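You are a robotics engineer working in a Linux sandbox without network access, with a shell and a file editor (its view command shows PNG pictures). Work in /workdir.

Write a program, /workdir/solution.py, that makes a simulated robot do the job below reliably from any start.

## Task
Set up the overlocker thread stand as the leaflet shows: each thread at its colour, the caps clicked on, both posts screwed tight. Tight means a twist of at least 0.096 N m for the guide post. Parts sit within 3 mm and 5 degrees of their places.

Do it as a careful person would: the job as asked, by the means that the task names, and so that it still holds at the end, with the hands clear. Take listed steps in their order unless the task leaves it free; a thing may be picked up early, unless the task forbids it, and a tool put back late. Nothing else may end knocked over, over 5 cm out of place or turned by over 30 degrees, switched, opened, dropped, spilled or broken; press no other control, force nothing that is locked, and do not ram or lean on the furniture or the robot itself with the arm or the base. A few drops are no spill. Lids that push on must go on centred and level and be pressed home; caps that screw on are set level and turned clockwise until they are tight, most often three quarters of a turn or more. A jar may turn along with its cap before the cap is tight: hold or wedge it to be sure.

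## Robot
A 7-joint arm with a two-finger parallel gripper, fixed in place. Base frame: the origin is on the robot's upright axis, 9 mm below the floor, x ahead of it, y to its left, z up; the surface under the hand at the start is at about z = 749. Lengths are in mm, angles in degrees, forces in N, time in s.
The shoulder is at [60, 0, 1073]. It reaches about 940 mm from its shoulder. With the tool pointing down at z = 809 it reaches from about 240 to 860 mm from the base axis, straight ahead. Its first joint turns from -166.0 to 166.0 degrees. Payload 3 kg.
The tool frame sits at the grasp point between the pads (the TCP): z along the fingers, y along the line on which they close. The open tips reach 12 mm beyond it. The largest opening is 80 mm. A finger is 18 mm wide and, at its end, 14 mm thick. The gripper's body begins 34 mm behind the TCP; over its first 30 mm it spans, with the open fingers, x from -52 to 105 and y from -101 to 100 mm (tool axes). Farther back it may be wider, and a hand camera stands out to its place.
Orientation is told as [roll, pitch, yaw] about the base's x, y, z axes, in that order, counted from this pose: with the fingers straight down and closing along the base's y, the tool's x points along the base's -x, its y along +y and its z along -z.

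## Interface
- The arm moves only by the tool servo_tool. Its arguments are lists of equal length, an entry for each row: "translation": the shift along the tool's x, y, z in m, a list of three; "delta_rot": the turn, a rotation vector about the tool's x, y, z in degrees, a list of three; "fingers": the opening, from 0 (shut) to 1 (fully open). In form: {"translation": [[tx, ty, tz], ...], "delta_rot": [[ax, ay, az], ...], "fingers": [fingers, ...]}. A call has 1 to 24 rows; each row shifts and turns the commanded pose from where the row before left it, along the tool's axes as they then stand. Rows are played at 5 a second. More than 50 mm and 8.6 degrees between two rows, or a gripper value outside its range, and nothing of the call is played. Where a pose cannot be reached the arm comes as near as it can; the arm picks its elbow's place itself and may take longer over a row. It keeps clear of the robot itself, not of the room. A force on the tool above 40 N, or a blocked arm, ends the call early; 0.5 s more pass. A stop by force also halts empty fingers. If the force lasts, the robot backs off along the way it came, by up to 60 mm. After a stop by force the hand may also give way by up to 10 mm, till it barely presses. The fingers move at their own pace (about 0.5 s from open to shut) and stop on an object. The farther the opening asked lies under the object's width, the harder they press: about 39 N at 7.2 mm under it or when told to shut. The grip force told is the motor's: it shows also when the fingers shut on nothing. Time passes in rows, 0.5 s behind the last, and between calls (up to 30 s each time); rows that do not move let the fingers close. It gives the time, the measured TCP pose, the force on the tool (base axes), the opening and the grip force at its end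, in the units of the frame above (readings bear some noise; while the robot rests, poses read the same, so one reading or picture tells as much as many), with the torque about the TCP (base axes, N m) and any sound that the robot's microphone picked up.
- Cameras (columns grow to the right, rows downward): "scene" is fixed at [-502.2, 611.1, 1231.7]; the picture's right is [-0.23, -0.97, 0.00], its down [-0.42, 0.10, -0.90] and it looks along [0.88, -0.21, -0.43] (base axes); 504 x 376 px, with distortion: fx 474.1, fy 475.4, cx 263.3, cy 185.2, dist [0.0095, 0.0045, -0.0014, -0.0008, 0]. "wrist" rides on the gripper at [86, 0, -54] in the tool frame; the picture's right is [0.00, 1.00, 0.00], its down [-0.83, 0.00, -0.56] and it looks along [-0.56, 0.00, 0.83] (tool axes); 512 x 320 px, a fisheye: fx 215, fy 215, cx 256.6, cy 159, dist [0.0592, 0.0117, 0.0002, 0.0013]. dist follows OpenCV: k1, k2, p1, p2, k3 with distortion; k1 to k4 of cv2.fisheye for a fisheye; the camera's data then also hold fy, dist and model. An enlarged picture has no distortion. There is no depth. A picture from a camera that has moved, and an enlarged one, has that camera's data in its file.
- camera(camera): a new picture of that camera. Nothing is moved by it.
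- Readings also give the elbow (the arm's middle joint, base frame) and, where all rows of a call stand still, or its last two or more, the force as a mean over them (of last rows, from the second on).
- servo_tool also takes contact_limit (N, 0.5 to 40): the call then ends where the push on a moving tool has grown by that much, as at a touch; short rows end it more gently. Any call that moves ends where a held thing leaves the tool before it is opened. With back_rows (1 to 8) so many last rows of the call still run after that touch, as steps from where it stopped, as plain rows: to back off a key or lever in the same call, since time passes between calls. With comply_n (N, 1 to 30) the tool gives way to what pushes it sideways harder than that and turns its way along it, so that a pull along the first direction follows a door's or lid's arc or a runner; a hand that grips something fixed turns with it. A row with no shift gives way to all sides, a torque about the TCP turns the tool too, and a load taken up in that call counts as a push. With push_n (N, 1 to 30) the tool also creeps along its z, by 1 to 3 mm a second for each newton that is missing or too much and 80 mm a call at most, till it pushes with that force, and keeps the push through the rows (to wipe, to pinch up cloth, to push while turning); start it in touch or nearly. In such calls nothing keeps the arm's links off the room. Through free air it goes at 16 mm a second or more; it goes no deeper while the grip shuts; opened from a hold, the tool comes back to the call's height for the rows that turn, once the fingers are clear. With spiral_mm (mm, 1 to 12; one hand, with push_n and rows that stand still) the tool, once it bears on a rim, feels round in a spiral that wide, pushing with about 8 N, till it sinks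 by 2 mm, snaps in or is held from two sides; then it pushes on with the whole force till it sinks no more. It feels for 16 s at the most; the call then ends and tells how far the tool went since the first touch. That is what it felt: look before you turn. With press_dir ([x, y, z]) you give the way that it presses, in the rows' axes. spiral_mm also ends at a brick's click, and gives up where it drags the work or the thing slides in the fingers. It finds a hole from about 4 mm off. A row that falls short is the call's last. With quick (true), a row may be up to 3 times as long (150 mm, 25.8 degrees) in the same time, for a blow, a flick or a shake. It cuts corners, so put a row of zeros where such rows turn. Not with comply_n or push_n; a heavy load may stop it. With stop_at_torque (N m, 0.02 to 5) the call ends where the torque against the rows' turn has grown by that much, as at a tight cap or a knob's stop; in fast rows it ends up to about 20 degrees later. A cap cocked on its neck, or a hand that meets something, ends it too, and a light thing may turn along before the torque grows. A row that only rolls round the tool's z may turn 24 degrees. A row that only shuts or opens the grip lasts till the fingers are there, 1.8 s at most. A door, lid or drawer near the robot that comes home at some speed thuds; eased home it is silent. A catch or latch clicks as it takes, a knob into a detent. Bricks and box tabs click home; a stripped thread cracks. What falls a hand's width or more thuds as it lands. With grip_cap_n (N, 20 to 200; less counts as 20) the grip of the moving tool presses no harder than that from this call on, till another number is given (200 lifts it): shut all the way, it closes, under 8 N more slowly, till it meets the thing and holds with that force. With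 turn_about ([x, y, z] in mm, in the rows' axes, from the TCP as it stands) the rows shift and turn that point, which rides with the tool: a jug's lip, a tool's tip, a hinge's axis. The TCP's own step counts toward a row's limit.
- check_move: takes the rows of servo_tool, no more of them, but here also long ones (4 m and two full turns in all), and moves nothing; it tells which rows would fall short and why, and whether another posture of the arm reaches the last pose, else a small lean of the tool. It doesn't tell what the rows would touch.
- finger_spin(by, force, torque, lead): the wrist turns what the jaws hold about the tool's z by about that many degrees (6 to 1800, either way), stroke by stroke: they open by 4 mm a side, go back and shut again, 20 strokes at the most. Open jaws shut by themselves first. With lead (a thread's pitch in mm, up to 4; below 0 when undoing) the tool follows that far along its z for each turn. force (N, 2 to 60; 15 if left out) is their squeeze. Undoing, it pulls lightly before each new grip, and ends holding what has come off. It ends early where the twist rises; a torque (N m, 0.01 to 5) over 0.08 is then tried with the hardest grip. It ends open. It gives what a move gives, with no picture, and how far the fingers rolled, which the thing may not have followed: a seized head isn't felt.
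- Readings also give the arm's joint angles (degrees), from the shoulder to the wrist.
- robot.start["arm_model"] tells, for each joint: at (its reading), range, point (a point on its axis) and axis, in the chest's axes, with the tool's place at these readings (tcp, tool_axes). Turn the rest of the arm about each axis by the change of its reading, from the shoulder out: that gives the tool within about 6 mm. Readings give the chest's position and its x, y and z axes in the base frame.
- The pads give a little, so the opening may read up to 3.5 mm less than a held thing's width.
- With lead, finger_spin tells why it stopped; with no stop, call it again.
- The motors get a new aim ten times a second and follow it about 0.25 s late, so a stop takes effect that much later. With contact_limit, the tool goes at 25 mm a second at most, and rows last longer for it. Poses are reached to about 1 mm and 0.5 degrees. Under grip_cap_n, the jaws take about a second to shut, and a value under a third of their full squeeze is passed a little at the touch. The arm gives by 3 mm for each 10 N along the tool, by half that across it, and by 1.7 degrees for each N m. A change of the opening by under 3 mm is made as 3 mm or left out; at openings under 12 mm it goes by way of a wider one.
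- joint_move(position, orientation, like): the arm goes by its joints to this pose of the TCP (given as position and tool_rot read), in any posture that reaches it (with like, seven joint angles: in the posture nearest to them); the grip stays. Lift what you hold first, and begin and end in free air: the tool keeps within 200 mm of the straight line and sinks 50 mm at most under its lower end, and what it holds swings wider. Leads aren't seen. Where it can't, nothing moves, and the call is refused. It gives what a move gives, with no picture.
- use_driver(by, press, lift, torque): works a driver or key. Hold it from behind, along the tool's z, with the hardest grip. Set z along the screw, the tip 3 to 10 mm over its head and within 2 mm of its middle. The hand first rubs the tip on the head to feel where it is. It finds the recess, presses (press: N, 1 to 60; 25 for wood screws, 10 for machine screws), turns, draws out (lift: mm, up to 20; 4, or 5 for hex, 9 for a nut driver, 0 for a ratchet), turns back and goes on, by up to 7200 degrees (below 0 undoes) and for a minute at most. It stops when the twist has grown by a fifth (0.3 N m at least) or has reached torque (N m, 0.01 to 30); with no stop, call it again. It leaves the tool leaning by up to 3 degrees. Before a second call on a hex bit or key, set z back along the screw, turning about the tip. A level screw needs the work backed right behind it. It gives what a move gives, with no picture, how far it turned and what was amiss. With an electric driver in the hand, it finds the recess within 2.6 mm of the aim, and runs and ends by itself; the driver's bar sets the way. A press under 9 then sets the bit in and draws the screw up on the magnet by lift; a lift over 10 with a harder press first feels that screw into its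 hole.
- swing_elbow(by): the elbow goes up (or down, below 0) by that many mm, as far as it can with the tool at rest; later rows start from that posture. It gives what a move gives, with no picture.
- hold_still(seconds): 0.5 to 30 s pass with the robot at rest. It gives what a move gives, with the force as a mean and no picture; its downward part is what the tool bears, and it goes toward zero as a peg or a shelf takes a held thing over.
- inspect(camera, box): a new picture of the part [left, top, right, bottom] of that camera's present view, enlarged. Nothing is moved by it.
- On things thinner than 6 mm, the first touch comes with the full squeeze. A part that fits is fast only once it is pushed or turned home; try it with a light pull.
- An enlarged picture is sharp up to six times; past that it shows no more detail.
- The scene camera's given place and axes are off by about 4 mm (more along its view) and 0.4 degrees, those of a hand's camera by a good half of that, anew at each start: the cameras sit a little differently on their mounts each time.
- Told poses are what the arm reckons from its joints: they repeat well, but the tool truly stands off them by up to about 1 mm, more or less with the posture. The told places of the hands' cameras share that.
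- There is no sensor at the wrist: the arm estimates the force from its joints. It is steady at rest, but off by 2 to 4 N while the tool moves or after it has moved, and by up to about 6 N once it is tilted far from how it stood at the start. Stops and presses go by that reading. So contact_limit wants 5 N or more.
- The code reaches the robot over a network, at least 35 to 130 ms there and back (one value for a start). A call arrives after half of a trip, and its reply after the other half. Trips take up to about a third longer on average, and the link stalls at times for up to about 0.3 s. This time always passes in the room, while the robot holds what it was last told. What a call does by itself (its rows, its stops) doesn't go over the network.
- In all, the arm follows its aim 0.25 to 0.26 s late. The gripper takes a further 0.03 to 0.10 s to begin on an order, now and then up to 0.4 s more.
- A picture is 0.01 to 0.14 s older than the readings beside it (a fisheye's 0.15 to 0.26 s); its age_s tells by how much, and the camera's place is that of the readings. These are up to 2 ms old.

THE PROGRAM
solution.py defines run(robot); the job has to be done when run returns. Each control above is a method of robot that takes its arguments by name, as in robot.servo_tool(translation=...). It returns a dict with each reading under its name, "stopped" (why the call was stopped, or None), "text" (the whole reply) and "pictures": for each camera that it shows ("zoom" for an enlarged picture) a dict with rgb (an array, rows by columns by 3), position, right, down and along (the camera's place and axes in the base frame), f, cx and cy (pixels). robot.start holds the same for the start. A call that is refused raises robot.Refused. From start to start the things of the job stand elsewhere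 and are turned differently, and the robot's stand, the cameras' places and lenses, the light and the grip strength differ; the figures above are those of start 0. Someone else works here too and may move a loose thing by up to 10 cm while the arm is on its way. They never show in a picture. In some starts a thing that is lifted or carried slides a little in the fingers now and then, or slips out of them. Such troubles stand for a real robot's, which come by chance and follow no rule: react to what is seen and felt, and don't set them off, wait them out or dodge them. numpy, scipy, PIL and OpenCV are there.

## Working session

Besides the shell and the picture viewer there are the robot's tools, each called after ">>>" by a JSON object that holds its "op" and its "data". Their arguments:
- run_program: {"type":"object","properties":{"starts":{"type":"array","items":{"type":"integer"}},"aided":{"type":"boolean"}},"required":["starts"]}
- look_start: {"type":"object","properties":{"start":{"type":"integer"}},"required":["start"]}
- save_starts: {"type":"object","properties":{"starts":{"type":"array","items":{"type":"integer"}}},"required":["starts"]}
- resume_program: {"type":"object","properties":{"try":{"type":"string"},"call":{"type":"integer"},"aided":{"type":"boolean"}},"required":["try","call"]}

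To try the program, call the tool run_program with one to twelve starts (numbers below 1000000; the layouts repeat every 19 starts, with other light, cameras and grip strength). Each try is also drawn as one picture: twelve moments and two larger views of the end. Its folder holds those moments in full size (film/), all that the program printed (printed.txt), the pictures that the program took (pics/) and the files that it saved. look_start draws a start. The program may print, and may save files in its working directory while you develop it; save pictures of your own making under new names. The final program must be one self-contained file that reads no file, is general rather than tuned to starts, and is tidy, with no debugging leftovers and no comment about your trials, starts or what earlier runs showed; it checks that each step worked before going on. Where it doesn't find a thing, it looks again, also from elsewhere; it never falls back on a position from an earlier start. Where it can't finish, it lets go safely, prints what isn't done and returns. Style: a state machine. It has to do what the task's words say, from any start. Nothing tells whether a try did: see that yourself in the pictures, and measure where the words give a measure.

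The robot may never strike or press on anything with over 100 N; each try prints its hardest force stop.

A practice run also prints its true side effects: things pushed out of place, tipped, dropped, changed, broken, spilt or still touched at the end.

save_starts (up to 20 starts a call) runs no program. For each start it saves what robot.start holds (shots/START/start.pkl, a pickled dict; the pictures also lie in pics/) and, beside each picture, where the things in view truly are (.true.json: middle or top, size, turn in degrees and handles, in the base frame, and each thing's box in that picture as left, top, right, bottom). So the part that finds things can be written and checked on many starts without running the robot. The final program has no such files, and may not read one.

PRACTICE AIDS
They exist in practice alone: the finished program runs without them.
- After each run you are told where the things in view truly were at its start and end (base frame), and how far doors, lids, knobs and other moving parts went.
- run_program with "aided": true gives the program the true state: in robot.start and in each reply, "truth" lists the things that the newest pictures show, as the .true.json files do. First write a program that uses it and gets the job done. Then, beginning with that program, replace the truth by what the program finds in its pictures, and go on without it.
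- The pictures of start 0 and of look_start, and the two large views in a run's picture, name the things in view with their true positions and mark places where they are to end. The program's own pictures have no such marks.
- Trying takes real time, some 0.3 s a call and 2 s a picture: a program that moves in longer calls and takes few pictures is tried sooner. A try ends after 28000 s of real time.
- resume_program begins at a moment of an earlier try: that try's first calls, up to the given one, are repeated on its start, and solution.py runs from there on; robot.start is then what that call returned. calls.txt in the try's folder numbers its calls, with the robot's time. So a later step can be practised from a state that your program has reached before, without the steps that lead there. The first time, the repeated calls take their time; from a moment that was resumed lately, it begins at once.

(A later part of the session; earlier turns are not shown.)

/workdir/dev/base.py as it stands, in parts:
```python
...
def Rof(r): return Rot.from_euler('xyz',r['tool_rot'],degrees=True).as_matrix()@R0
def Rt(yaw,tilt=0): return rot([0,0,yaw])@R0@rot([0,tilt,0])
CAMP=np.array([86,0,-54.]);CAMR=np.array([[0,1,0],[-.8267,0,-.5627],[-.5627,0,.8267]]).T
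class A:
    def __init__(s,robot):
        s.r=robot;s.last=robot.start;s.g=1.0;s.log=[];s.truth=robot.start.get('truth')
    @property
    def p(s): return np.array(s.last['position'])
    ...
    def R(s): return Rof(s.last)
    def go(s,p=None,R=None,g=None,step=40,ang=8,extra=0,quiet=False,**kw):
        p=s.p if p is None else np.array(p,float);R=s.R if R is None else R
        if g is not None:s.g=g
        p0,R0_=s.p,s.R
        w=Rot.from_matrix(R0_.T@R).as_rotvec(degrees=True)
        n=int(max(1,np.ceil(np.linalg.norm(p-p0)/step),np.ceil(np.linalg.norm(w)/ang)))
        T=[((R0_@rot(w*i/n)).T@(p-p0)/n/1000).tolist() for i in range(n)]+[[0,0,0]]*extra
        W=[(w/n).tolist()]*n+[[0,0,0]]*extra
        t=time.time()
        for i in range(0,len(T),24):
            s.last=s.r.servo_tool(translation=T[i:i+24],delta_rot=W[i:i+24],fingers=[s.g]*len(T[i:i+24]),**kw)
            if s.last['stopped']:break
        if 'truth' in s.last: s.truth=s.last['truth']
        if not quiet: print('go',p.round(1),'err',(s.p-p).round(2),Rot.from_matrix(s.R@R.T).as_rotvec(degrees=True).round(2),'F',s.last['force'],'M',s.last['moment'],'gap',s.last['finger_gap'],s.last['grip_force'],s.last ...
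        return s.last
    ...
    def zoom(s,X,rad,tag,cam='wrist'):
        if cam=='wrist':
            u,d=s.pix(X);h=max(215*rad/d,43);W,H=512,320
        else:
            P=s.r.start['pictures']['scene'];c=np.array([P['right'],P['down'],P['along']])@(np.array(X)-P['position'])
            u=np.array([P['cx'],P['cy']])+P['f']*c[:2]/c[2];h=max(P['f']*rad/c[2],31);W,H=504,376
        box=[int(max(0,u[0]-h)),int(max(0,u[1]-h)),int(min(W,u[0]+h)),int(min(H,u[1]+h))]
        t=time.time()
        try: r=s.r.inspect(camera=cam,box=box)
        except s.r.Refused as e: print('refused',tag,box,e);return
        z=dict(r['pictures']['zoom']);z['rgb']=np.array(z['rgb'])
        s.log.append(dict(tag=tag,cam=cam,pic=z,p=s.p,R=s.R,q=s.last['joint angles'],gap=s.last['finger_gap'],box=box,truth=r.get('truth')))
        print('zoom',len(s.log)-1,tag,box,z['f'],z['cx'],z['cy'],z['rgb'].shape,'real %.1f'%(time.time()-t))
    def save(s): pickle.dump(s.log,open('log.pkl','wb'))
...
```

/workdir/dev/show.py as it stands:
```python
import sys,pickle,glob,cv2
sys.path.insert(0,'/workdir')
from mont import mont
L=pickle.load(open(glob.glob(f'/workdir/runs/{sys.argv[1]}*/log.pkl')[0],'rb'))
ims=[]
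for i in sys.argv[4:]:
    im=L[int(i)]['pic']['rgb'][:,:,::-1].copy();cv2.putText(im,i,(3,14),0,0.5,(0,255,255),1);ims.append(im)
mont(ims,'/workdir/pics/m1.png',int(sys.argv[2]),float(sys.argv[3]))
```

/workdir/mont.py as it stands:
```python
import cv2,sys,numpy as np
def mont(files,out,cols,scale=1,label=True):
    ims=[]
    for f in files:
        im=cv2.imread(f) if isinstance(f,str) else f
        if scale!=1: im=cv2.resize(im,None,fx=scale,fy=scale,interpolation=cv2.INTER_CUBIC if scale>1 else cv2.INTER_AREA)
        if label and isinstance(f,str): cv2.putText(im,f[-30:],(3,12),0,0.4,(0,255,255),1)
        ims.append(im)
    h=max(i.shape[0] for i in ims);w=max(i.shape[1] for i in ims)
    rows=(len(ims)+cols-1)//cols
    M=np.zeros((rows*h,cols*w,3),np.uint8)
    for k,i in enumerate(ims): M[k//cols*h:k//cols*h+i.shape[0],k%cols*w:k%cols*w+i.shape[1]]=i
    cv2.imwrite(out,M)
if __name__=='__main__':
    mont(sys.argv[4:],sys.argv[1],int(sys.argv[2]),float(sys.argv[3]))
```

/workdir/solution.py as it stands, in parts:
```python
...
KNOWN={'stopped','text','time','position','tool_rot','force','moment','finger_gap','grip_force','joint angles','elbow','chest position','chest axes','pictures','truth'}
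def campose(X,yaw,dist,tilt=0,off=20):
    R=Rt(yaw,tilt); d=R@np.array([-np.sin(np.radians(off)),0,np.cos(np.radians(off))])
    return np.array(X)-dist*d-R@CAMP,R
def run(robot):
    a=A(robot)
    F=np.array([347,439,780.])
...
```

View /workdir/pics/m1.png

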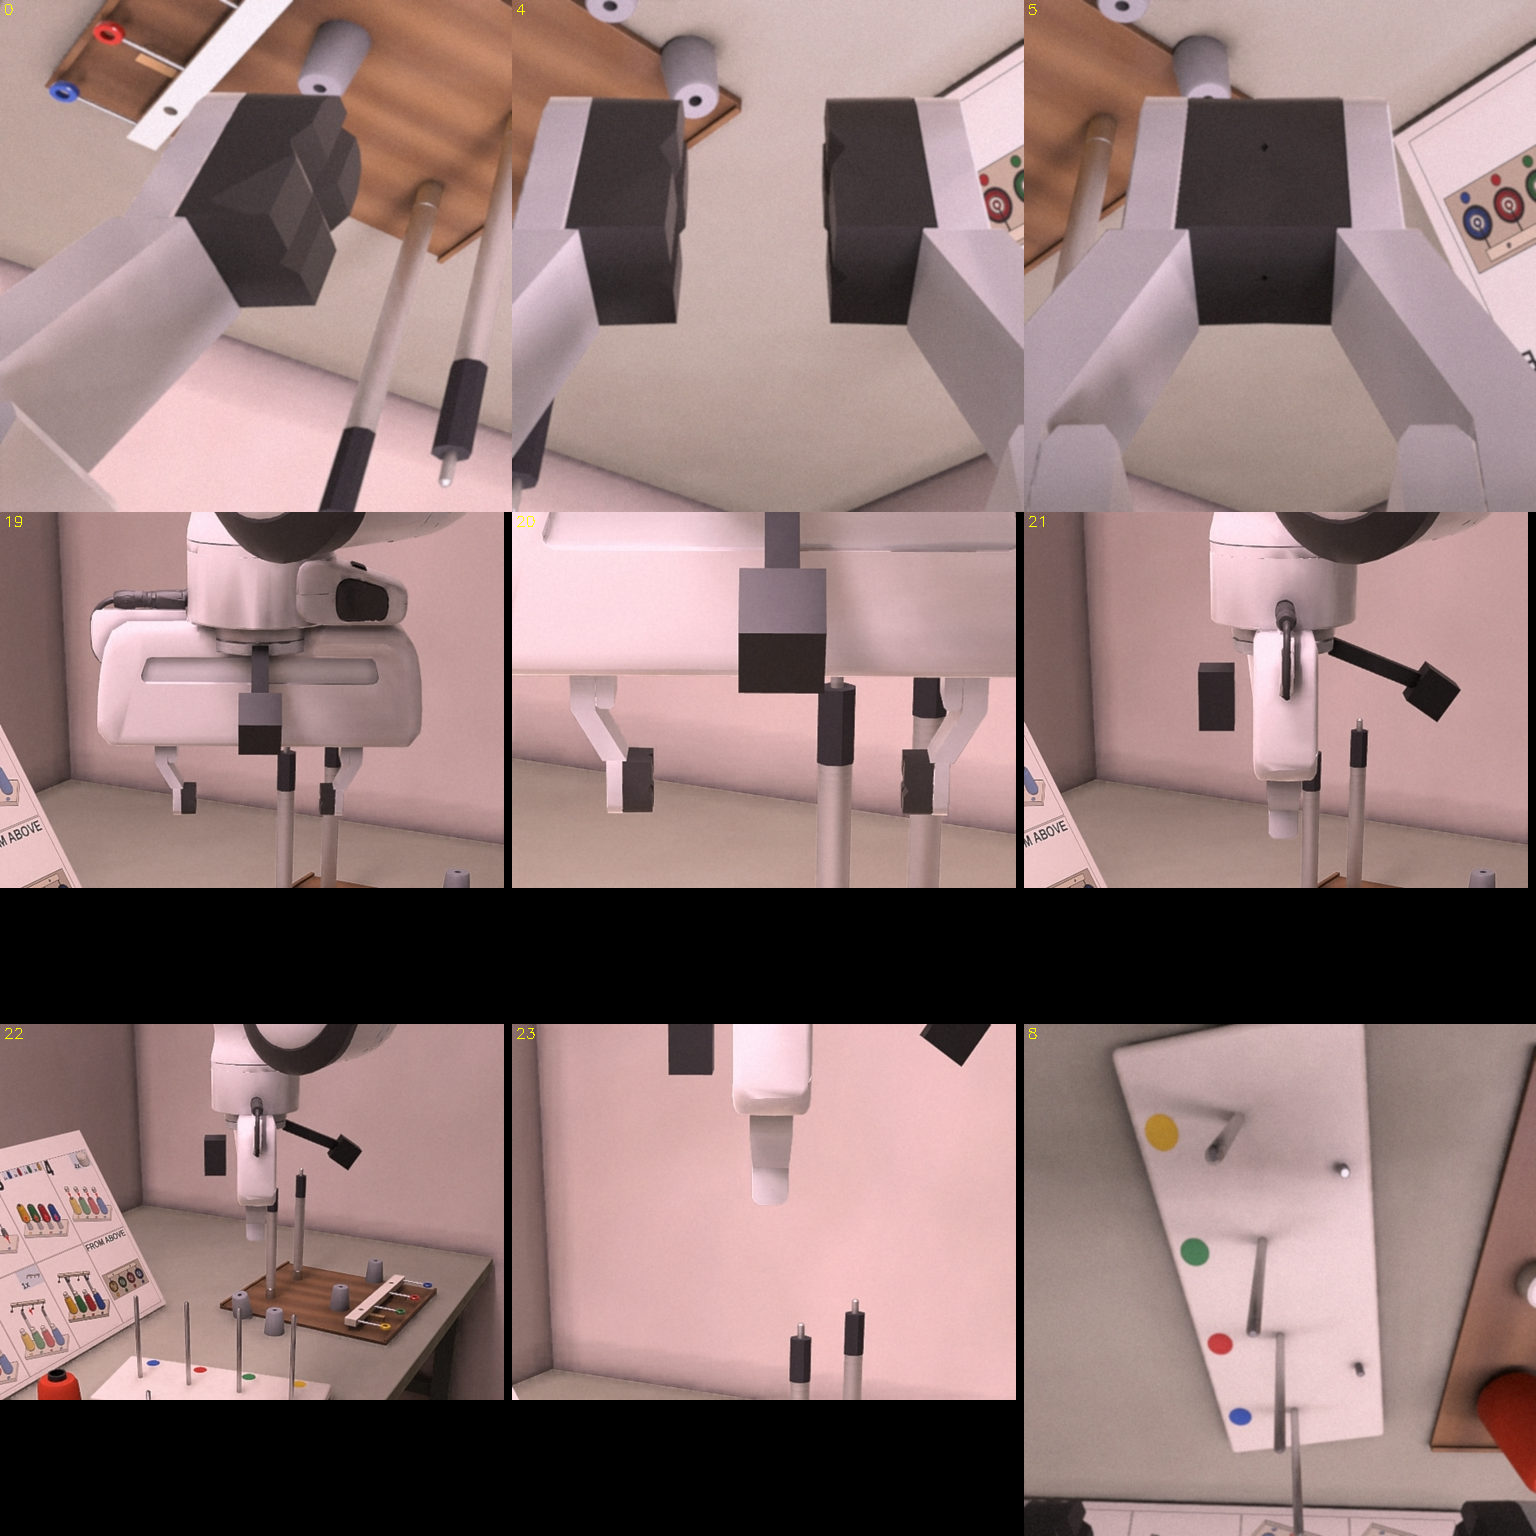

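```bash
cd /workdir; cat > dev/ba0.py <<'E'
import pickle,numpy as np,cv2
from scipy.optimize import least_squares
from scipy.spatial.transform import Rotation as Rot
np.set_printoptions(precision=2,suppress=True,linewidth=160)
L=[l for l in pickle.load(open('runs/003_start0/log.pkl','rb')) if l['tag']=='foot']
def rot(v): return Rot.from_rotvec(v,degrees=True).as_matrix()
def proj(P,X,m=np.zeros(6)):
    A=np.array([P['right'],P['down'],P['along']])
    c=((X-P['position'])@A.T-m[:3])@rot(m[3:6])
    return np.array([P['cx'],P['cy']])+P['f']*c[...,:2]/c[...,2:]
def dots(x): return np.array([[k*x[4],-46,0] for k in (-1.5,-.5,.5,1.5)])@rot([0,0,x[3]]).T+x[:3]
x0=np.array([347,439,763,59,68.])
obs=[]
for l in L:
    P=l['pic'];lab=cv2.cvtColor(P['rgb'].astype(np.float32)/255,cv2.COLOR_RGB2Lab)
    ch=np.hypot(lab[...,1]-10,lab[...,2]);n,lb,st,ce=cv2.connectedComponentsWithStats((ch>20).astype(np.uint8))
    o=[]
    for u in proj(P,dots(x0)):
        d=np.linalg.norm(ce-u,axis=1)+1e3*(st[:,4]<30);k=d.argmin()
        if d[k]>25:o.append([np.nan]*2);continue
        m=(lb==k).astype(np.uint8);im=P['rgb'].astype(float)
        big=cv2.dilate(m,np.ones((7,7)))>0;bg=np.median(im[(cv2.dilate(m,np.ones((11,11)))>0)&~big],0);fg=np.median(im[m>0],0)
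        w=np.clip((((im-bg)@(fg-bg))/((fg-bg)@(fg-bg))-.2)/.6,0,1)*big
        yy,xx=np.mgrid[:512,:512];o.append([(w*xx).sum()/w.sum(),(w*yy).sum()/w.sum()])
    obs.append(o)
obs=np.array(obs)
def res(x,idx): return np.nan_to_num(np.array([proj(L[i]['pic'],dots(x),x[5:])-obs[i] for i in idx])).ravel()
for idx in (range(13),range(7),range(8,13)):
    s=least_squares(res,np.r_[x0,np.zeros(6)],args=(idx,),loss='soft_l1',f_scale=.5)
    print(s.x);print(s.fun.reshape(-1,8))
for l in L: print(l['R'].T@(l['pic']['position']-l['p']))
E
python3 dev/ba0.py
```

```text
[347.52 438.96 766.09  59.91  65.72   1.38   0.94   5.07   0.11   0.2   -0.67]
[[ 0.68 -0.04 -0.07 -0.53  0.24 -0.12  0.37  0.12]
 [-0.74 -0.55 -0.74 -0.3  -6.05  0.98 -0.55  0.3 ]
 [-0.47  0.45 -0.11  0.46  0.03  0.33  0.17  0.37]
 [-0.39  0.02 -0.1  -0.01  0.2  -0.16  0.5  -0.32]
 [ 0.02 -0.11 -0.36 -0.11 -0.42 -0.09 -0.13 -0.04]
 [ 0.41 -0.12  0.13 -0.51 -0.11 -0.89 -0.33 -1.15]
 [-0.1  -0.12 -0.19  0.01 -0.23  0.06 -0.23  0.11]
 [ 0.76 -0.04  0.77  0.1   0.73  0.08  0.71 -0.03]
 [ 0.3   1.27  0.16  0.96  0.12  0.64  0.49  0.31]
 [ 0.36 -0.51  0.17  0.32  0.04 -0.19 -0.07 -0.07]
 [ 0.2   0.29  0.04  0.07  0.01  0.04 -0.09  0.12]
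 [ 0.35 -0.17  0.34 -0.09  0.23 -0.16  0.26 -0.24]
 [-0.58 -0.11 -1.51 -0.35 -0.37  0.09 -0.37  0.53]]
[345.75 439.87 767.35  59.19  62.94   1.54  -0.64  16.41   0.09   0.03   0.01]
[[ 0.4   0.12 -0.17 -0.41  0.17 -0.11  0.2  -0.02]
 [-1.02 -0.28 -0.92 -0.17 -6.24  1.   -0.92  0.25]
 [-0.33  0.19 -0.03  0.36  0.05  0.29  0.13  0.33]
 [ 0.12  0.16  0.28  0.09  0.39  0.01  0.5  -0.04]
 [ 0.07 -0.06 -0.09 -0.02 -0.15  0.03 -0.09  0.11]
 [ 0.31 -0.07  0.22 -0.29  0.15 -0.56  0.02 -0.81]
 [ 0.05 -0.12 -0.01  0.   -0.02  0.03  0.02  0.05]]
[348.01 439.05 766.06  60.04  65.92   1.27   1.09   4.29   0.06   0.21  -0.75]
[[ 0.18  0.31 -0.12  0.1  -0.24 -0.12  0.12 -0.35]
 [ 0.27 -0.08  0.19  0.54  0.13 -0.13  0.08 -0.13]
 [-0.07  0.16 -0.05 -0.01  0.06 -0.04  0.07  0.01]
 [ 0.13 -0.06  0.25  0.04  0.25 -0.04  0.37 -0.17]
 [-0.74  0.08 -1.51 -0.32 -0.26  0.   -0.18  0.37]]
[ 85.2   0.3 -54.3]
[ 85.29   0.31 -54.15]
[ 85.45   0.22 -54.2 ]
[ 85.23   0.57 -54.5 ]
[ 84.92   0.62 -54.04]
[ 84.92   0.58 -53.9 ]
[ 85.23   0.25 -54.19]
[ 85.29   0.26 -54.21]
[ 85.04   0.38 -54.2 ]
[ 85.32   0.5  -54.1 ]
[ 85.32   0.37 -54.2 ]
[ 85.25   0.68 -54.42]
[ 85.01   0.4  -54.35]
```

```bash
cd /workdir; cat > dev/t1.py <<'E'
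import sys;sys.path.insert(0,'dev')
from base import *
np.set_printoptions(precision=2,suppress=True,linewidth=160)
ims=[]
for s in range(19):
    d=pickle.load(open(f'shots/{s}/start.pkl','rb'));P=d['pictures']['wrist'];R=Rof(d)
    Ac=np.array([P['right'],P['down'],P['along']]).T
    print(s,R.T@(P['position']-d['position']),Rot.from_matrix(CAMR.T@R.T@Ac).as_rotvec(degrees=True),P['cx'],P['cy'],P['dist']*100,P['rgb'].shape,d['chest position'],d['arm_model']['point'][0],d['pictures']['scene']['rgb'].shape, P['age_s'])
    ims.append(P['rgb'][:,:,::-1].copy())
sys.path.insert(0,'.')
from mont import mont
mont(ims[1:17],'pics/m1.png',4,1)
E
python3 dev/t1.py
```

```text
0 [ 85.4   0.3 -54.2] [-0.    0.01 -0.  ] 256.6 159.0 [5.92 1.17 0.02 0.13] (320, 512, 3) [-0.1, 0.0, 1073.0] [60.0, 0.0, 0.0] (376, 504, 3) 0.174
1 [ 85.1   0.7 -54.1] [-0.02  0.1  -0.03] 256.6 159.0 [5.92 1.17 0.02 0.13] (320, 512, 3) [0.1, -0.0, 1073.0] [60.0, 0.0, 0.0] (376, 504, 3) 0.195
2 [ 85.3    0.46 -54.3 ] [-0.    0.04 -0.  ] 256.6 159.0 [5.92 1.17 0.02 0.13] (320, 512, 3) [0.2, -0.1, 1073.0] [60.0, 0.0, 0.0] (376, 504, 3) 0.252
3 [ 85.1   0.2 -54.3] [ 0.01  0.03 -0.06] 256.6 159.0 [5.92 1.17 0.02 0.13] (320, 512, 3) [-0.1, 0.1, 1073.2] [60.0, 0.0, 0.0] (376, 504, 3) 0.223
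4 [ 85.2   0.5 -53.9] [ 0.1   0.01 -0.02] 256.6 159.0 [5.92 1.17 0.02 0.13] (320, 512, 3) [-0.2, 0.0, 1073.0] [60.0, 0.0, 0.0] (376, 504, 3) 0.163
5 [ 85.3   0.3 -54.2] [ 0.01 -0.    0.04] 256.6 159.0 [5.92 1.17 0.02 0.13] (320, 512, 3) [-0.1, 0.0, 1072.9] [60.0, 0.0, 0.0] (376, 504, 3) 0.23
6 [ 85.31   0.6  -54.45] [-0.04 -0.11 -0.01] 256.6 159.0 [5.92 1.17 0.02 0.13] (320, 512, 3) [-0.0, 0.1, 1072.9] [60.0, 0.0, 0.0] (376, 504, 3) 0.252
7 [ 85.1    0.55 -54.3 ] [0.07 0.09 0.07] 256.6 159.0 [5.92 1.17 0.02 0.13] (320, 512, 3) [-0.1, 0.1, 1073.2] [60.0, 0.0, 0.0] (376, 504, 3) 0.153
8 [ 84.9   0.3 -54.2] [ 0.04 -0.11  0.  ] 256.6 159.0 [5.92 1.17 0.02 0.13] (320, 512, 3) [-0.2, 0.1, 1073.0] [60.0, 0.0, 0.0] (376, 504, 3) 0.196
9 [ 85.3   0.4 -54.3] [ 0.04 -0.02  0.02] 256.6 159.0 [5.92 1.17 0.02 0.13] (320, 512, 3) [-0.0, 0.1, 1072.9] [60.0, 0.0, 0.0] (376, 504, 3) 0.167
10 [ 84.89   0.7  -54.15] [ 0.03  0.01 -0.02] 256.6 159.0 [5.92 1.17 0.02 0.13] (320, 512, 3) [0.1, -0.0, 1072.9] [60.0, 0.0, 0.0] (376, 504, 3) 0.172
11 [ 85.4   0.3 -54.2] [-0.03  0.02  0.07] 256.6 159.0 [5.92 1.17 0.02 0.13] (320, 512, 3) [-0.1, 0.0, 1073.0] [60.0, 0.0, 0.0] (376, 504, 3) 0.164
12 [ 85.4   0.4 -54.3] [ 0.1  -0.04 -0.06] 256.6 159.0 [5.92 1.17 0.02 0.13] (320, 512, 3) [0.1, 0.1, 1073.2] [60.0, 0.0, 0.0] (376, 504, 3) 0.231
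13 [ 85.1    0.35 -54.2 ] [ 0.01 -0.07  0.06] 256.6 159.0 [5.92 1.17 0.02 0.13] (320, 512, 3) [0.1, 0.0, 1073.1] [60.0, 0.0, 0.0] (376, 504, 3) 0.256
14 [ 85.3   0.4 -54.1] [-0.03  0.01  0.03] 256.6 159.0 [5.92 1.17 0.02 0.13] (320, 512, 3) [0.1, -0.1, 1072.9] [60.0, 0.0, 0.0] (376, 504, 3) 0.161
15 [ 85.3   0.4 -54.3] [ 0.06 -0.11  0.08] 256.6 159.0 [5.92 1.17 0.02 0.13] (320, 512, 3) [-0.0, -0.3, 1073.0] [60.0, 0.0, 0.0] (376, 504, 3) 0.214
16 [ 85.1   0.3 -54.3] [ 0.04  0.02 -0.08] 256.6 159.0 [5.92 1.17 0.02 0.13] (320, 512, 3) [0.0, 0.1, 1073.1] [60.0, 0.0, 0.0] (376, 504, 3) 0.184
17 [ 85.5    0.25 -54.25] [-0.03  0.04 -0.03] 256.6 159.0 [5.92 1.17 0.02 0.13] (320, 512, 3) [-0.0, 0.0, 1073.0] [60.0, 0.0, 0.0] (376, 504, 3) 0.241
18 [ 85.09   0.5  -54.15] [ 0.01  0.09 -0.06] 256.6 159.0 [5.92 1.17 0.02 0.13] (320, 512, 3) [-0.1, -0.1, 1073.0] [60.0, 0.0, 0.0] (376, 504, 3) 0.214
```

View /workdir/pics/m1.png

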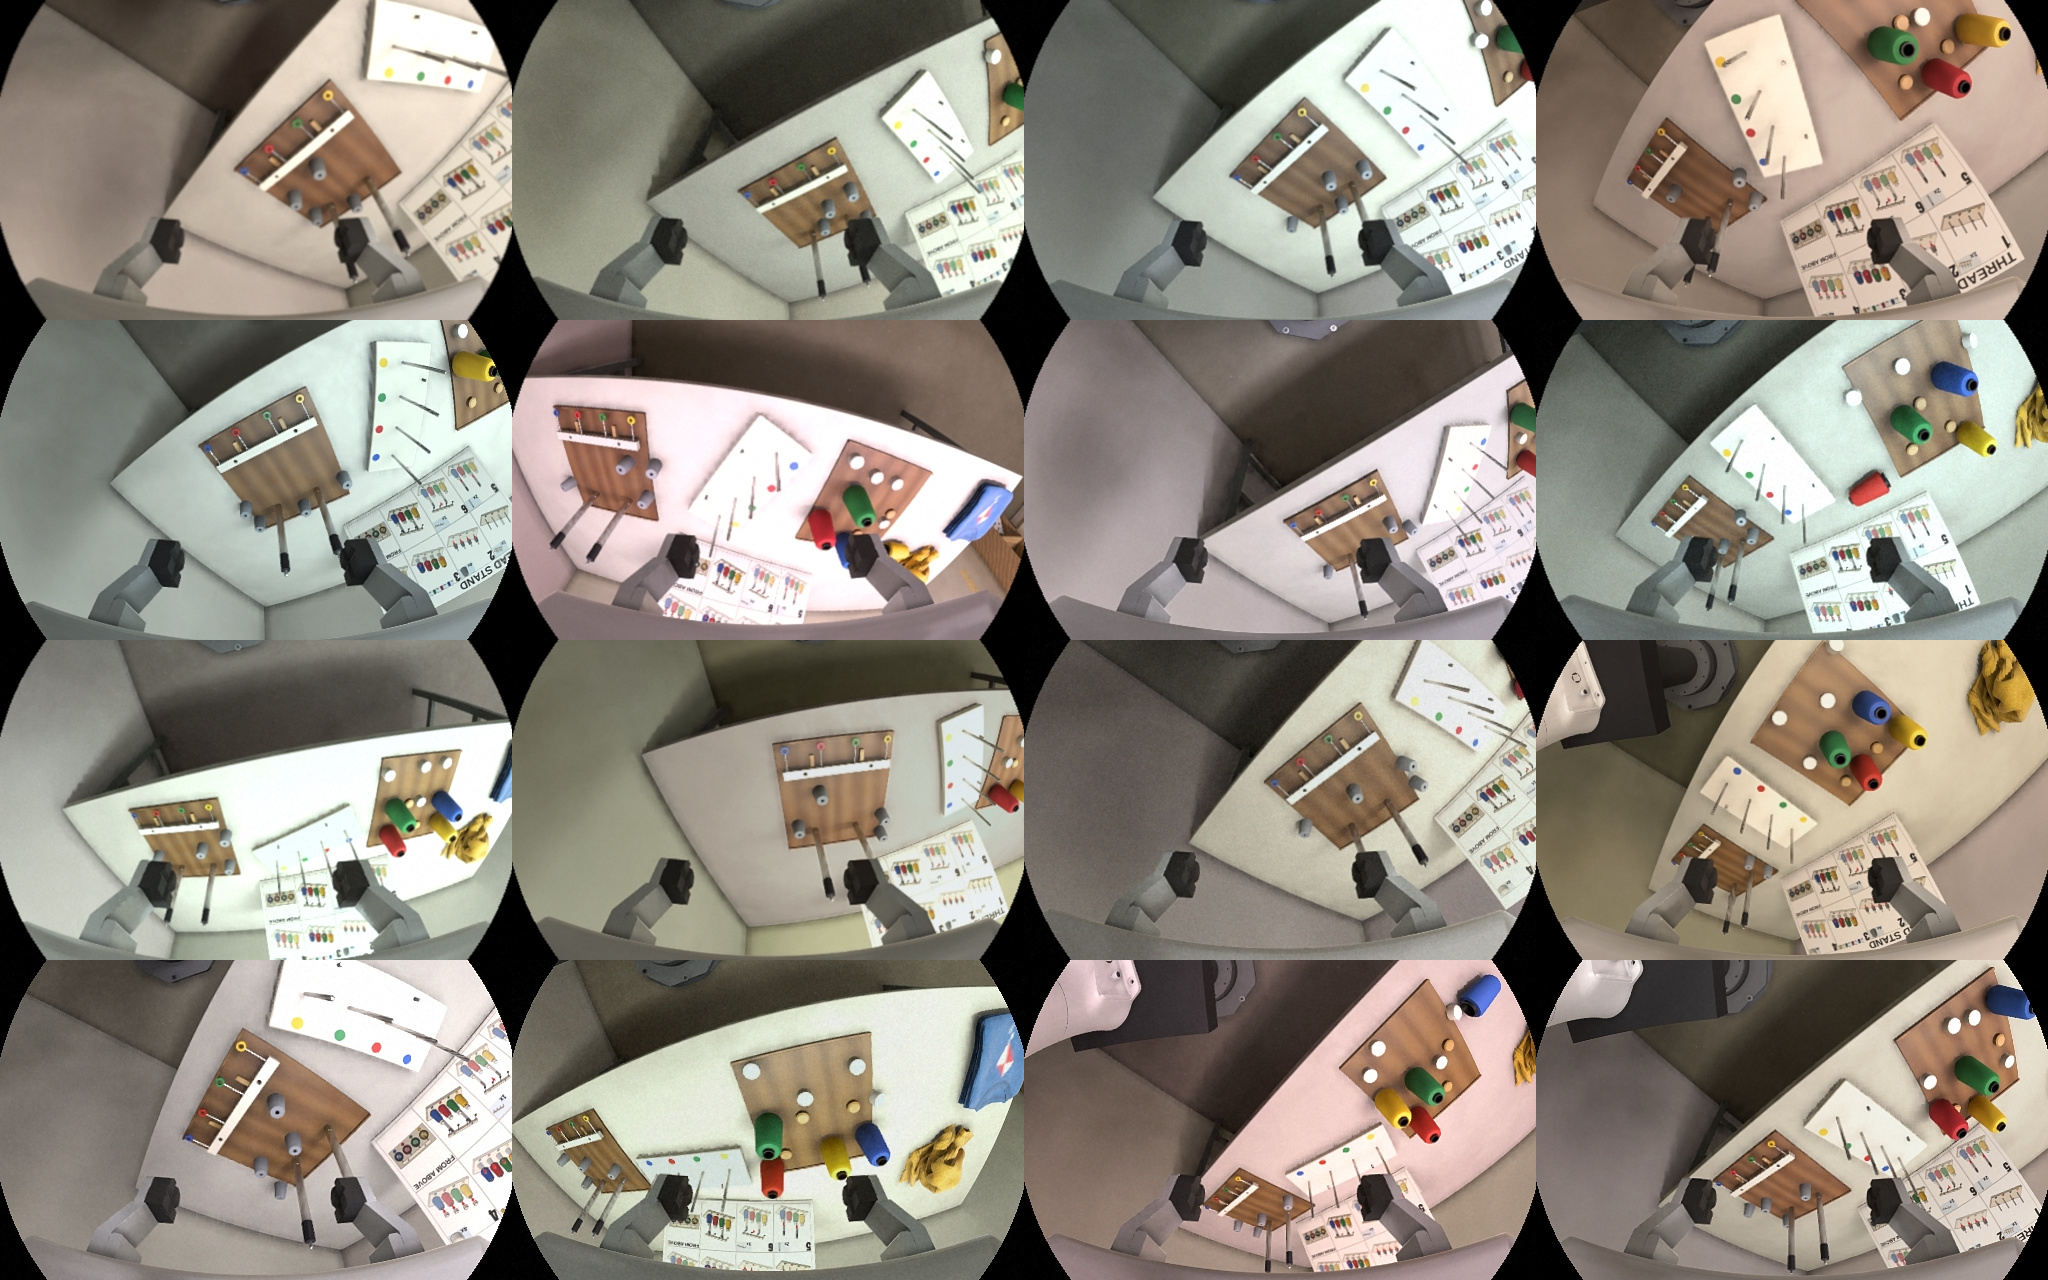

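```bash
cd /workdir; python3 - <<'E'
s=open('dev/base.py').read()
s=s.replace("s.truth=robot.start.get('truth')\n","s.truth=robot.start.get('truth');s.cp=s.p;s.cR=s.R\n")
s=s.replace("p=s.p if p is None else np.array(p,float);R=s.R if R is None else R","p=s.cp if p is None else np.array(p,float);R=s.cR if R is None else R")
s=s.replace("p0,R0_=s.p,s.R","p0,R0_=s.cp,s.cR")
s=s.replace("        if 'truth' in s.last: s.truth","        s.cp,s.cR=(s.p,s.R) if s.last['stopped'] or 'push_n' in kw or 'comply_n' in kw or np.linalg.norm(s.p-p)>12 else (p,R)\n        if 'truth' in s.last: s.truth")
s=s.replace("KNOWN={","KNOWN={'mean force',\"joints allow a turn about the tool's z of\",").replace("[86,0,-54.]","[85.2,.4,-54.2]")
s=s.replace("        print('zoom',len(s.log)-1,tag,box,z['f'],z['cx'],z['cy'],z['rgb'].shape,'real %.1f'%(time.time()-t))","        if r.get('truth'): s.truth=r['truth']\n        print('zoom',len(s.log)-1,tag)")
s+='''
def campose(X,yaw,dist,tilt=0,off=20):
    R=Rt(yaw,tilt); d=R@np.array([-np.sin(np.radians(off)),0,np.cos(np.radians(off))])
    return np.array(X)-dist*d-R@CAMP,R
'''
open('dev/base.py','w').write(s)
E
cat dev/base.py > solution.py; cat >> solution.py <<'E'
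def run(robot):
    a=A(robot)
    F=np.array([347,439,780.])
    for tgt,yaw in (([300,330,1030],30),([380,430,1000],80)):
        a.go(tgt,Rt(yaw))
        for i in range(10):
            r=robot.camera(camera='wrist');P=r['pictures']['wrist']
            Rc=np.array([P['right'],P['down'],P['along']]).T@CAMR.T
            print(i,(P['position']-Rc@CAMP-a.cp).round(2),Rot.from_matrix(Rc@a.cR.T).as_rotvec(degrees=True).round(3))
        a.go();a.go();a.go()
    a.go([330,380,1030],Rt(0),quiet=True)
    for g in (1,.6,0.2):
        a.go(g=g,extra=3,quiet=True)
        for sy in ((-1,1) if g>.3 else (0,)): a.zoom(a.p+a.R@[0,sy*(40*g+5),0],25,'finger')
    for yaw,dist,tilt in [(0,290,0),(-40,290,0),(50,290,0),(100,290,0),(150,290,0),(200,290,0),(230,290,10),(150,240,0),(50,240,0),(50,380,0),(50,290,20),(140,290,20)]:
        p,R=campose(F,yaw,dist,tilt,26)
        a.go(p,R,g=1,extra=6)
        a.zoom(F,135,'foot')
    def views(X,rad,tag,lst):
        for yaw,dist,tilt,off in lst:
            p,R=campose(X,yaw,dist,tilt,off)
            if a.cp[2]<1000 and np.linalg.norm(a.cp-p)>120:
                a.go([a.cp[0],a.cp[1],1010],quiet=True)
            if np.linalg.norm(a.cp-p)>120: a.go([p[0],p[1],1010],R,quiet=True)
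            a.go(p,R,extra=6,quiet=True);a.zoom(X,rad,tag)
    d=np.array([np.cos(np.radians(59.5)),np.sin(np.radians(59.5)),0]);n=np.array([-d[1],d[0],0])
    views(F+[0,0,90]-33*d,20,'spindle',[(y,130,0,45) for y in (0,60,150)])
    views(F+[0,0,-8]-66*d+48*n,20,'stud',[(y,215,0,32) for y in (0,60,150)])
    views([536,305,767],32,'grey',[(y,205,0,26) for y in (-40,-10)]+[(-40,190,0,34)])
    views([590,183,773],32,'grey',[(y,150,0,42) for y in (20,47,75)])
    views([565,107,770],120,'bar',[(47,200,0,20),(20,200,0,30),(80,200,0,30)])
    views([658,277,930],35,'post',[(y,150,0,42) for y in (-30,47,120)])
    views([658,277,850],110,'postall',[(y,260,0,35) for y in (-30,47,120)])
    views([658,277,770],25,'postfoot',[(y,330,0,35) for y in (47,)])
    views([110,499,764],25,'cap',[(y,150,0,42) for y in (30,70,120)])
    views([136,611,802],65,'thread',[(y,190,0,40) for y in (0,70,160)])
    views([136,611,845],25,'threadtop',[(70,130,0,0)])
    a.save()
E
```

```text
(no output)
```

>>> {"op": "run_program", "data": {"starts": [0], "aided": true}}

```text
start 0: the program ran to its end; ended at 163 s after 138 calls; force stops 0; side effects: none; picture: runs/004_start0/film.png
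truly, at the start (base frame, mm): thread stand foot middle [347.0, 439.0, 814.0], turned 59.0 degrees; grey centring cone middle [590.0, 183.0, 773.0], turned -163.0 degrees; overlocker cone middle [147.0, 758.0, 802.0], turned -178.0 degrees; grey centring cone middle [604.0, 339.0, 770.0], turned -129.0 degrees; overlocker cone middle [230.0, 703.0, 802.0], turned 110.0 degrees; grey centring cone middle [694.0, 81.0, 773.0], turned -68.0 degrees; overlocker cone middle [271.0, 623.0, 802.0], turned -41.0 degrees; grey centring cone middle [536.0, 305.0, 767.0], turned 41.0 degrees; overlocker cone middle [136.0, 611.0, 802.0], turned 135.0 degrees; thread guide bar middle [565.0, 107.0, 768.0], turned -43.0 degrees; white spindle cap middle [25.0, 614.0, 764.0], turned 125.0 degrees; white spindle cap middle [72.0, 540.0, 764.0], turned 34.0 degrees; white spindle cap middle [110.0, 499.0, 764.0], turned -176.0 degrees; white spindle cap middle [215.0, 546.0, 764.0], turned -12.0 degrees; guide post middle [658.0, 277.0, 851.0], turned -43.0 degrees; guide post middle [731.0, 208.0, 851.0], turned -43.0 degrees
truly, at the end (base frame, mm): thread stand foot middle [347.0, 439.0, 814.0], turned 59.0 degrees; grey centring cone middle [590.0, 183.0, 773.0], turned -163.0 degrees; overlocker cone middle [147.0, 758.0, 802.0], turned -178.0 degrees; grey centring cone middle [604.0, 339.0, 770.0], turned -129.0 degrees; overlocker cone middle [230.0, 703.0, 802.0], turned 110.0 degrees; grey centring cone middle [694.0, 81.0, 773.0], turned -68.0 degrees; overlocker cone middle [271.0, 623.0, 802.0], turned -41.0 degrees; grey centring cone middle [536.0, 305.0, 767.0], turned 41.0 degrees; overlocker cone middle [136.0, 611.0, 802.0], turned 135.0 degrees; thread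 guide bar middle [565.0, 107.0, 768.0], turned -43.0 degrees; white spindle cap middle [25.0, 614.0, 764.0], turned 125.0 degrees; white spindle cap middle [72.0, 540.0, 764.0], turned 34.0 degrees; white spindle cap middle [110.0, 499.0, 764.0], turned -176.0 degrees; white spindle cap middle [215.0, 546.0, 764.0], turned -12.0 degrees; guide post middle [658.0, 277.0, 851.0], turned -43.0 degrees; guide post middle [731.0, 208.0, 851.0], turned -43.0 degrees
 380.  430. 1000.] err [-0.2 -0.5  0.4] [0.23 0.16 0.  ] F [-0.1, 0.3, -0.7] M [-0.18, 0.09, 0.15] gap 80.0 0.1 None t 8.7 real 0.3 []
zoom 0 finger
zoom 1 finger
zoom 2 finger
zoom 3 finger
zoom 4 finger
go [305.1 438.6 986.5] err [-0.37 -0.4  -0.55] [ 0.2 -0.1 -0.2] F [0.5, -0.1, 1.4] M [0.0, 0.02, -0.09] gap 80.0 0.1 None t 18.4 real 1.0 []
zoom 5 foot
go [314.6 465.6 986.5] err [-0.92 -0.04 -0.05] [-0.13 -0.15  0.  ] F [0.4, -0.5, 1.2] M [0.03, -0.03, 0.01] gap 80.0 0.1 None t 21.1 real 1.3 []
zoom 6 foot
go [320.4 406.6 986.5] err [-0.36  0.38 -0.35] [-0.01  0.14  0.2 ] F [-0.8, 0.0, -0.5] M [-0.06, 0.07, 0.04] gap 80.0 0.0 None t 25.3 real 1.9 []
zoom 7 foot
go [354.7 397.8 986.5] err [-0.27  0.22 -0.15] [-0.15  0.28 -0.2 ] F [0.1, 0.9, -1.0] M [-0.14, 0.12, 0.01] gap 80.0 0.1 None t 28.5 real 1.5 []
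zoom 8 foot
go [383.5 418.4 986.5] err [-0.31 -0.28  0.05] [-0.05 -0.09 -0.1 ] F [-1.6, -0.3, 0.2] M [-0.06, -0.18, 0.05] gap 80.0 0.1 None t 31.7 real 1.4 []
zoom 9 foot
go [386.3 453.7 986.5] err [-0.16 -0.32 -0.35] [-0.06 -0.13 -0.2 ] F [-0.7, -0.6, 0.9] M [0.02, -0.11, -0.01] gap 80.0 0.1 None t 34.9 real 1.4 []
zoom 10 foot
go [350.2 443.4 990.6] err [-0.19  0.17 -0.19] [ 0.01 -0.14 -0.12] F [-0.6, 0.2, -0.6] M [-0.02, 0.05, -0.06] gap 80.0 0.2 None t 37.5 real 1.3 []
zoom 11 foot
go [364.5 429.3 941.5] err [-0.13 -0.04 -0.61] [ 0.04 -0.14  0.  ] F [-1.4, 0.6, 1.1] M [-0.16, -0.07, 0.15] gap 80.0 0.2 None t 41.5 real 1.8 []
zoom 12 foot
go [334.4 423.4 941.5] err [-0.64 -0.12  0.09] [0.06 0.08 0.2 ] F [-1.3, 0.0, -0.3] M [0.08, -0.16, 0.02] gap 80.0 0.0 None t 45.9 real 1.8 []
zoom 13 foot
go [ 295.   376.4 1067.3] err [-0.1  -0.4  -0.64] [0.06 0.08 0.2 ] F [-1.4, 0.0, 0.2] M [0.05, -0.02, 0.15] gap 80.0 0.1 None t 48.5 real 1.2 []
zoom 14 foot
go [367.4 462.7 988.3] err [-0.27  0.05 -0.54] [ 0.12  0.14 -0.07] F [0.9, 0.0, 0.9] M [-0.01, 0.04, 0.17] gap 80.0 0.1 None t 51.1 real 1.2 []
zoom 15 foot
go [323.3 459.4 988.3] err [-0.25 -0.37 -0.64] [ 0.07 -0.06  0.03] F [-0.3, -1.3, 1.6] M [0.1, 0.11, 0.26] gap 80.0 0.0 None t 55.2 real 2.0 []
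zoom 16 foot
zoom 17 spindle
zoom 18 spindle
zoom 19 spindle
zoom 20 stud
zoom 21 stud
zoom 22 stud
zoom 23 grey
zoom 24 grey
zoom 25 grey
zoom 26 grey
zoom 27 grey
zoom 28 grey
zoom 29 bar
zoom 30 bar
zoom 31 bar
zoom 32 post
zoom 33 post
zoom 34 post
zoom 35 postall
zoom 36 postall
zoom 37 postall
zoom 38 postfoot
zoom 39 cap
zoom 40 cap
zoom 41 cap
zoom 42 thread
zoom 43 thread
zoom 44 thread
zoom 45 threadtop
```

```bash
cd /workdir; grep -v ^zoom runs/004*/printed.txt | cut -c1-150; grep ^zoom runs/004*/printed.txt | cut -c6- | tr '\n' ','; python3 dev/show.py 004 4 1 18 21 27 29 33 36 38 40 43 45 7 13
```

```text
go [ 300.  330. 1030.] err [-0.3 -0.2 -0.4] [-0.07 -0.27  0.2 ] F [0.8, -0.5, 0.8] M [0.03, 0.09, 0.1] gap 80.0 0.1 None t 1.3 real 0.7 []
0 [-0.63 -0.04 -0.41] [-0.149 -0.24   0.193]
1 [-0.61  0.02 -0.22] [-0.156 -0.235  0.162]
2 [-0.51  0.16 -0.17] [-0.177 -0.209  0.129]
3 [-0.51  0.11 -0.3 ] [-0.199 -0.19   0.106]
4 [-0.28 -0.06 -0.32] [-0.227 -0.194  0.073]
5 [-0.26 -0.1  -0.23] [-0.233 -0.186  0.051]
6 [-0.27 -0.02 -0.24] [-0.238 -0.178  0.039]
7 [-0.26 -0.04 -0.25] [-0.245 -0.175  0.025]
8 [-0.16 -0.06 -0.27] [-0.249 -0.167  0.014]
9 [-0.16  0.03 -0.27] [-0.252 -0.162  0.013]
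go [ 300.  330. 1030.] err [ 0.1  0.1 -0.1] [-0.26 -0.15 -0.1 ] F [0.6, -0.4, 0.9] M [0.0, 0.04, 0.12] gap 80.0 0.0 None t 2.5 real 0.4 []
go [ 300.  330. 1030.] err [ 0.1  0.1 -0.1] [-0.26 -0.15 -0.1 ] F [0.5, -0.4, 0.9] M [0.0, 0.03, 0.11] gap 80.0 0.1 None t 3.3 real 0.4 []
go [ 300.  330. 1030.] err [ 0.   0.1 -0.1] [-0.26 -0.15 -0.1 ] F [0.5, -0.4, 0.9] M [0.0, 0.04, 0.12] gap 80.0 0.1 None t 4.0 real 0.3 []
go [ 380.  430. 1000.] err [ 0.  -0.1  0.7] [0.23 0.16 0.3 ] F [-0.2, 0.7, -0.6] M [-0.19, 0.05, 0.14] gap 80.0 0.1 None t 6.0 real 0.9 []
0 [-0.15 -0.24  0.29] [0.164 0.176 0.253]
1 [-0.17 -0.35  0.2 ] [0.169 0.164 0.208]
2 [-0.36 -0.14  0.45] [0.197 0.142 0.147]
3 [-0.32 -0.24  0.57] [0.206 0.13  0.124]
4 [-0.39 -0.24  0.47] [0.208 0.126 0.113]
5 [-0.38 -0.24  0.47] [0.209 0.124 0.1  ]
6 [-0.36 -0.24  0.47] [0.209 0.119 0.091]
7 [-0.35 -0.24  0.47] [0.209 0.116 0.085]
8 [-0.43 -0.23  0.48] [0.216 0.112 0.077]
9 [-0.42 -0.33  0.48] [0.216 0.109 0.073]
go [ 380.  430. 1000.] err [-0.2 -0.5  0.4] [0.23 0.16 0.  ] F [0.0, 0.4, -0.7] M [-0.18, 0.1, 0.15] gap 80.0 0.1 None t 7.2 real 0.4 []
go [ 380.  430. 1000.] err [-0.2 -0.5  0.4] [0.23 0.16 0.  ] F [0.0, 0.4, -0.7] M [-0.19, 0.09, 0.15] gap 80.0 0.0 None t 8.0 real 0.4 []
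go [ 380.  430. 1000.] err [-0.2 -0.5  0.4] [0.23 0.16 0.  ] F [-0.1, 0.3, -0.7] M [-0.18, 0.09, 0.15] gap 80.0 0.1 None t 8.7 real 0.3 []
go [305.1 438.6 986.5] err [-0.37 -0.4  -0.55] [ 0.2 -0.1 -0.2] F [0.5, -0.1, 1.4] M [0.0, 0.02, -0.09] gap 80.0 0.1 None t 18.4 real 1.0 []
go [314.6 465.6 986.5] err [-0.92 -0.04 -0.05] [-0.13 -0.15  0.  ] F [0.4, -0.5, 1.2] M [0.03, -0.03, 0.01] gap 80.0 0.1 None t 21.1 real 1.3 []
go [320.4 406.6 986.5] err [-0.36  0.38 -0.35] [-0.01  0.14  0.2 ] F [-0.8, 0.0, -0.5] M [-0.06, 0.07, 0.04] gap 80.0 0.0 None t 25.3 real 1.9 []
go [354.7 397.8 986.5] err [-0.27  0.22 -0.15] [-0.15  0.28 -0.2 ] F [0.1, 0.9, -1.0] M [-0.14, 0.12, 0.01] gap 80.0 0.1 None t 28.5 real 1.5 []
go [383.5 418.4 986.5] err [-0.31 -0.28  0.05] [-0.05 -0.09 -0.1 ] F [-1.6, -0.3, 0.2] M [-0.06, -0.18, 0.05] gap 80.0 0.1 None t 31.7 real 1.4 []
go [386.3 453.7 986.5] err [-0.16 -0.32 -0.35] [-0.06 -0.13 -0.2 ] F [-0.7, -0.6, 0.9] M [0.02, -0.11, -0.01] gap 80.0 0.1 None t 34.9 real 1.4 []
go [350.2 443.4 990.6] err [-0.19  0.17 -0.19] [ 0.01 -0.14 -0.12] F [-0.6, 0.2, -0.6] M [-0.02, 0.05, -0.06] gap 80.0 0.2 None t 37.5 real 1.3 []
go [364.5 429.3 941.5] err [-0.13 -0.04 -0.61] [ 0.04 -0.14  0.  ] F [-1.4, 0.6, 1.1] M [-0.16, -0.07, 0.15] gap 80.0 0.2 None t 41.5 real 1.8 []
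go [334.4 423.4 941.5] err [-0.64 -0.12  0.09] [0.06 0.08 0.2 ] F [-1.3, 0.0, -0.3] M [0.08, -0.16, 0.02] gap 80.0 0.0 None t 45.9 real 1.8 []
go [ 295.   376.4 1067.3] err [-0.1  -0.4  -0.64] [0.06 0.08 0.2 ] F [-1.4, 0.0, 0.2] M [0.05, -0.02, 0.15] gap 80.0 0.1 None t 48.5 real 1.2 []
go [367.4 462.7 988.3] err [-0.27  0.05 -0.54] [ 0.12  0.14 -0.07] F [0.9, 0.0, 0.9] M [-0.01, 0.04, 0.17] gap 80.0 0.1 None t 51.1 real 1.2 []
go [323.3 459.4 988.3] err [-0.25 -0.37 -0.64] [ 0.07 -0.06  0.03] F [-0.3, -1.3, 1.6] M [0.1, 0.11, 0.26] gap 80.0 0.0 None t 55.2 real 2.0 []
0 finger,1 finger,2 finger,3 finger,4 finger,5 foot,6 foot,7 foot,8 foot,9 foot,10 foot,11 foot,12 foot,13 foot,14 foot,15 foot,16 foot,17 spindle,18 spindle,19 spindle,20 stud,21 stud,22 stud,23 grey,24 grey,25 grey,26 grey,27 grey,28 grey,29 bar,30 bar,31 bar,32 post,33 post,34 post,35 postall,36 postall,37 postall,38 postfoot,39 cap,40 cap,41 cap,42 thread,43 thread,44 thread,45 threadtop,
```

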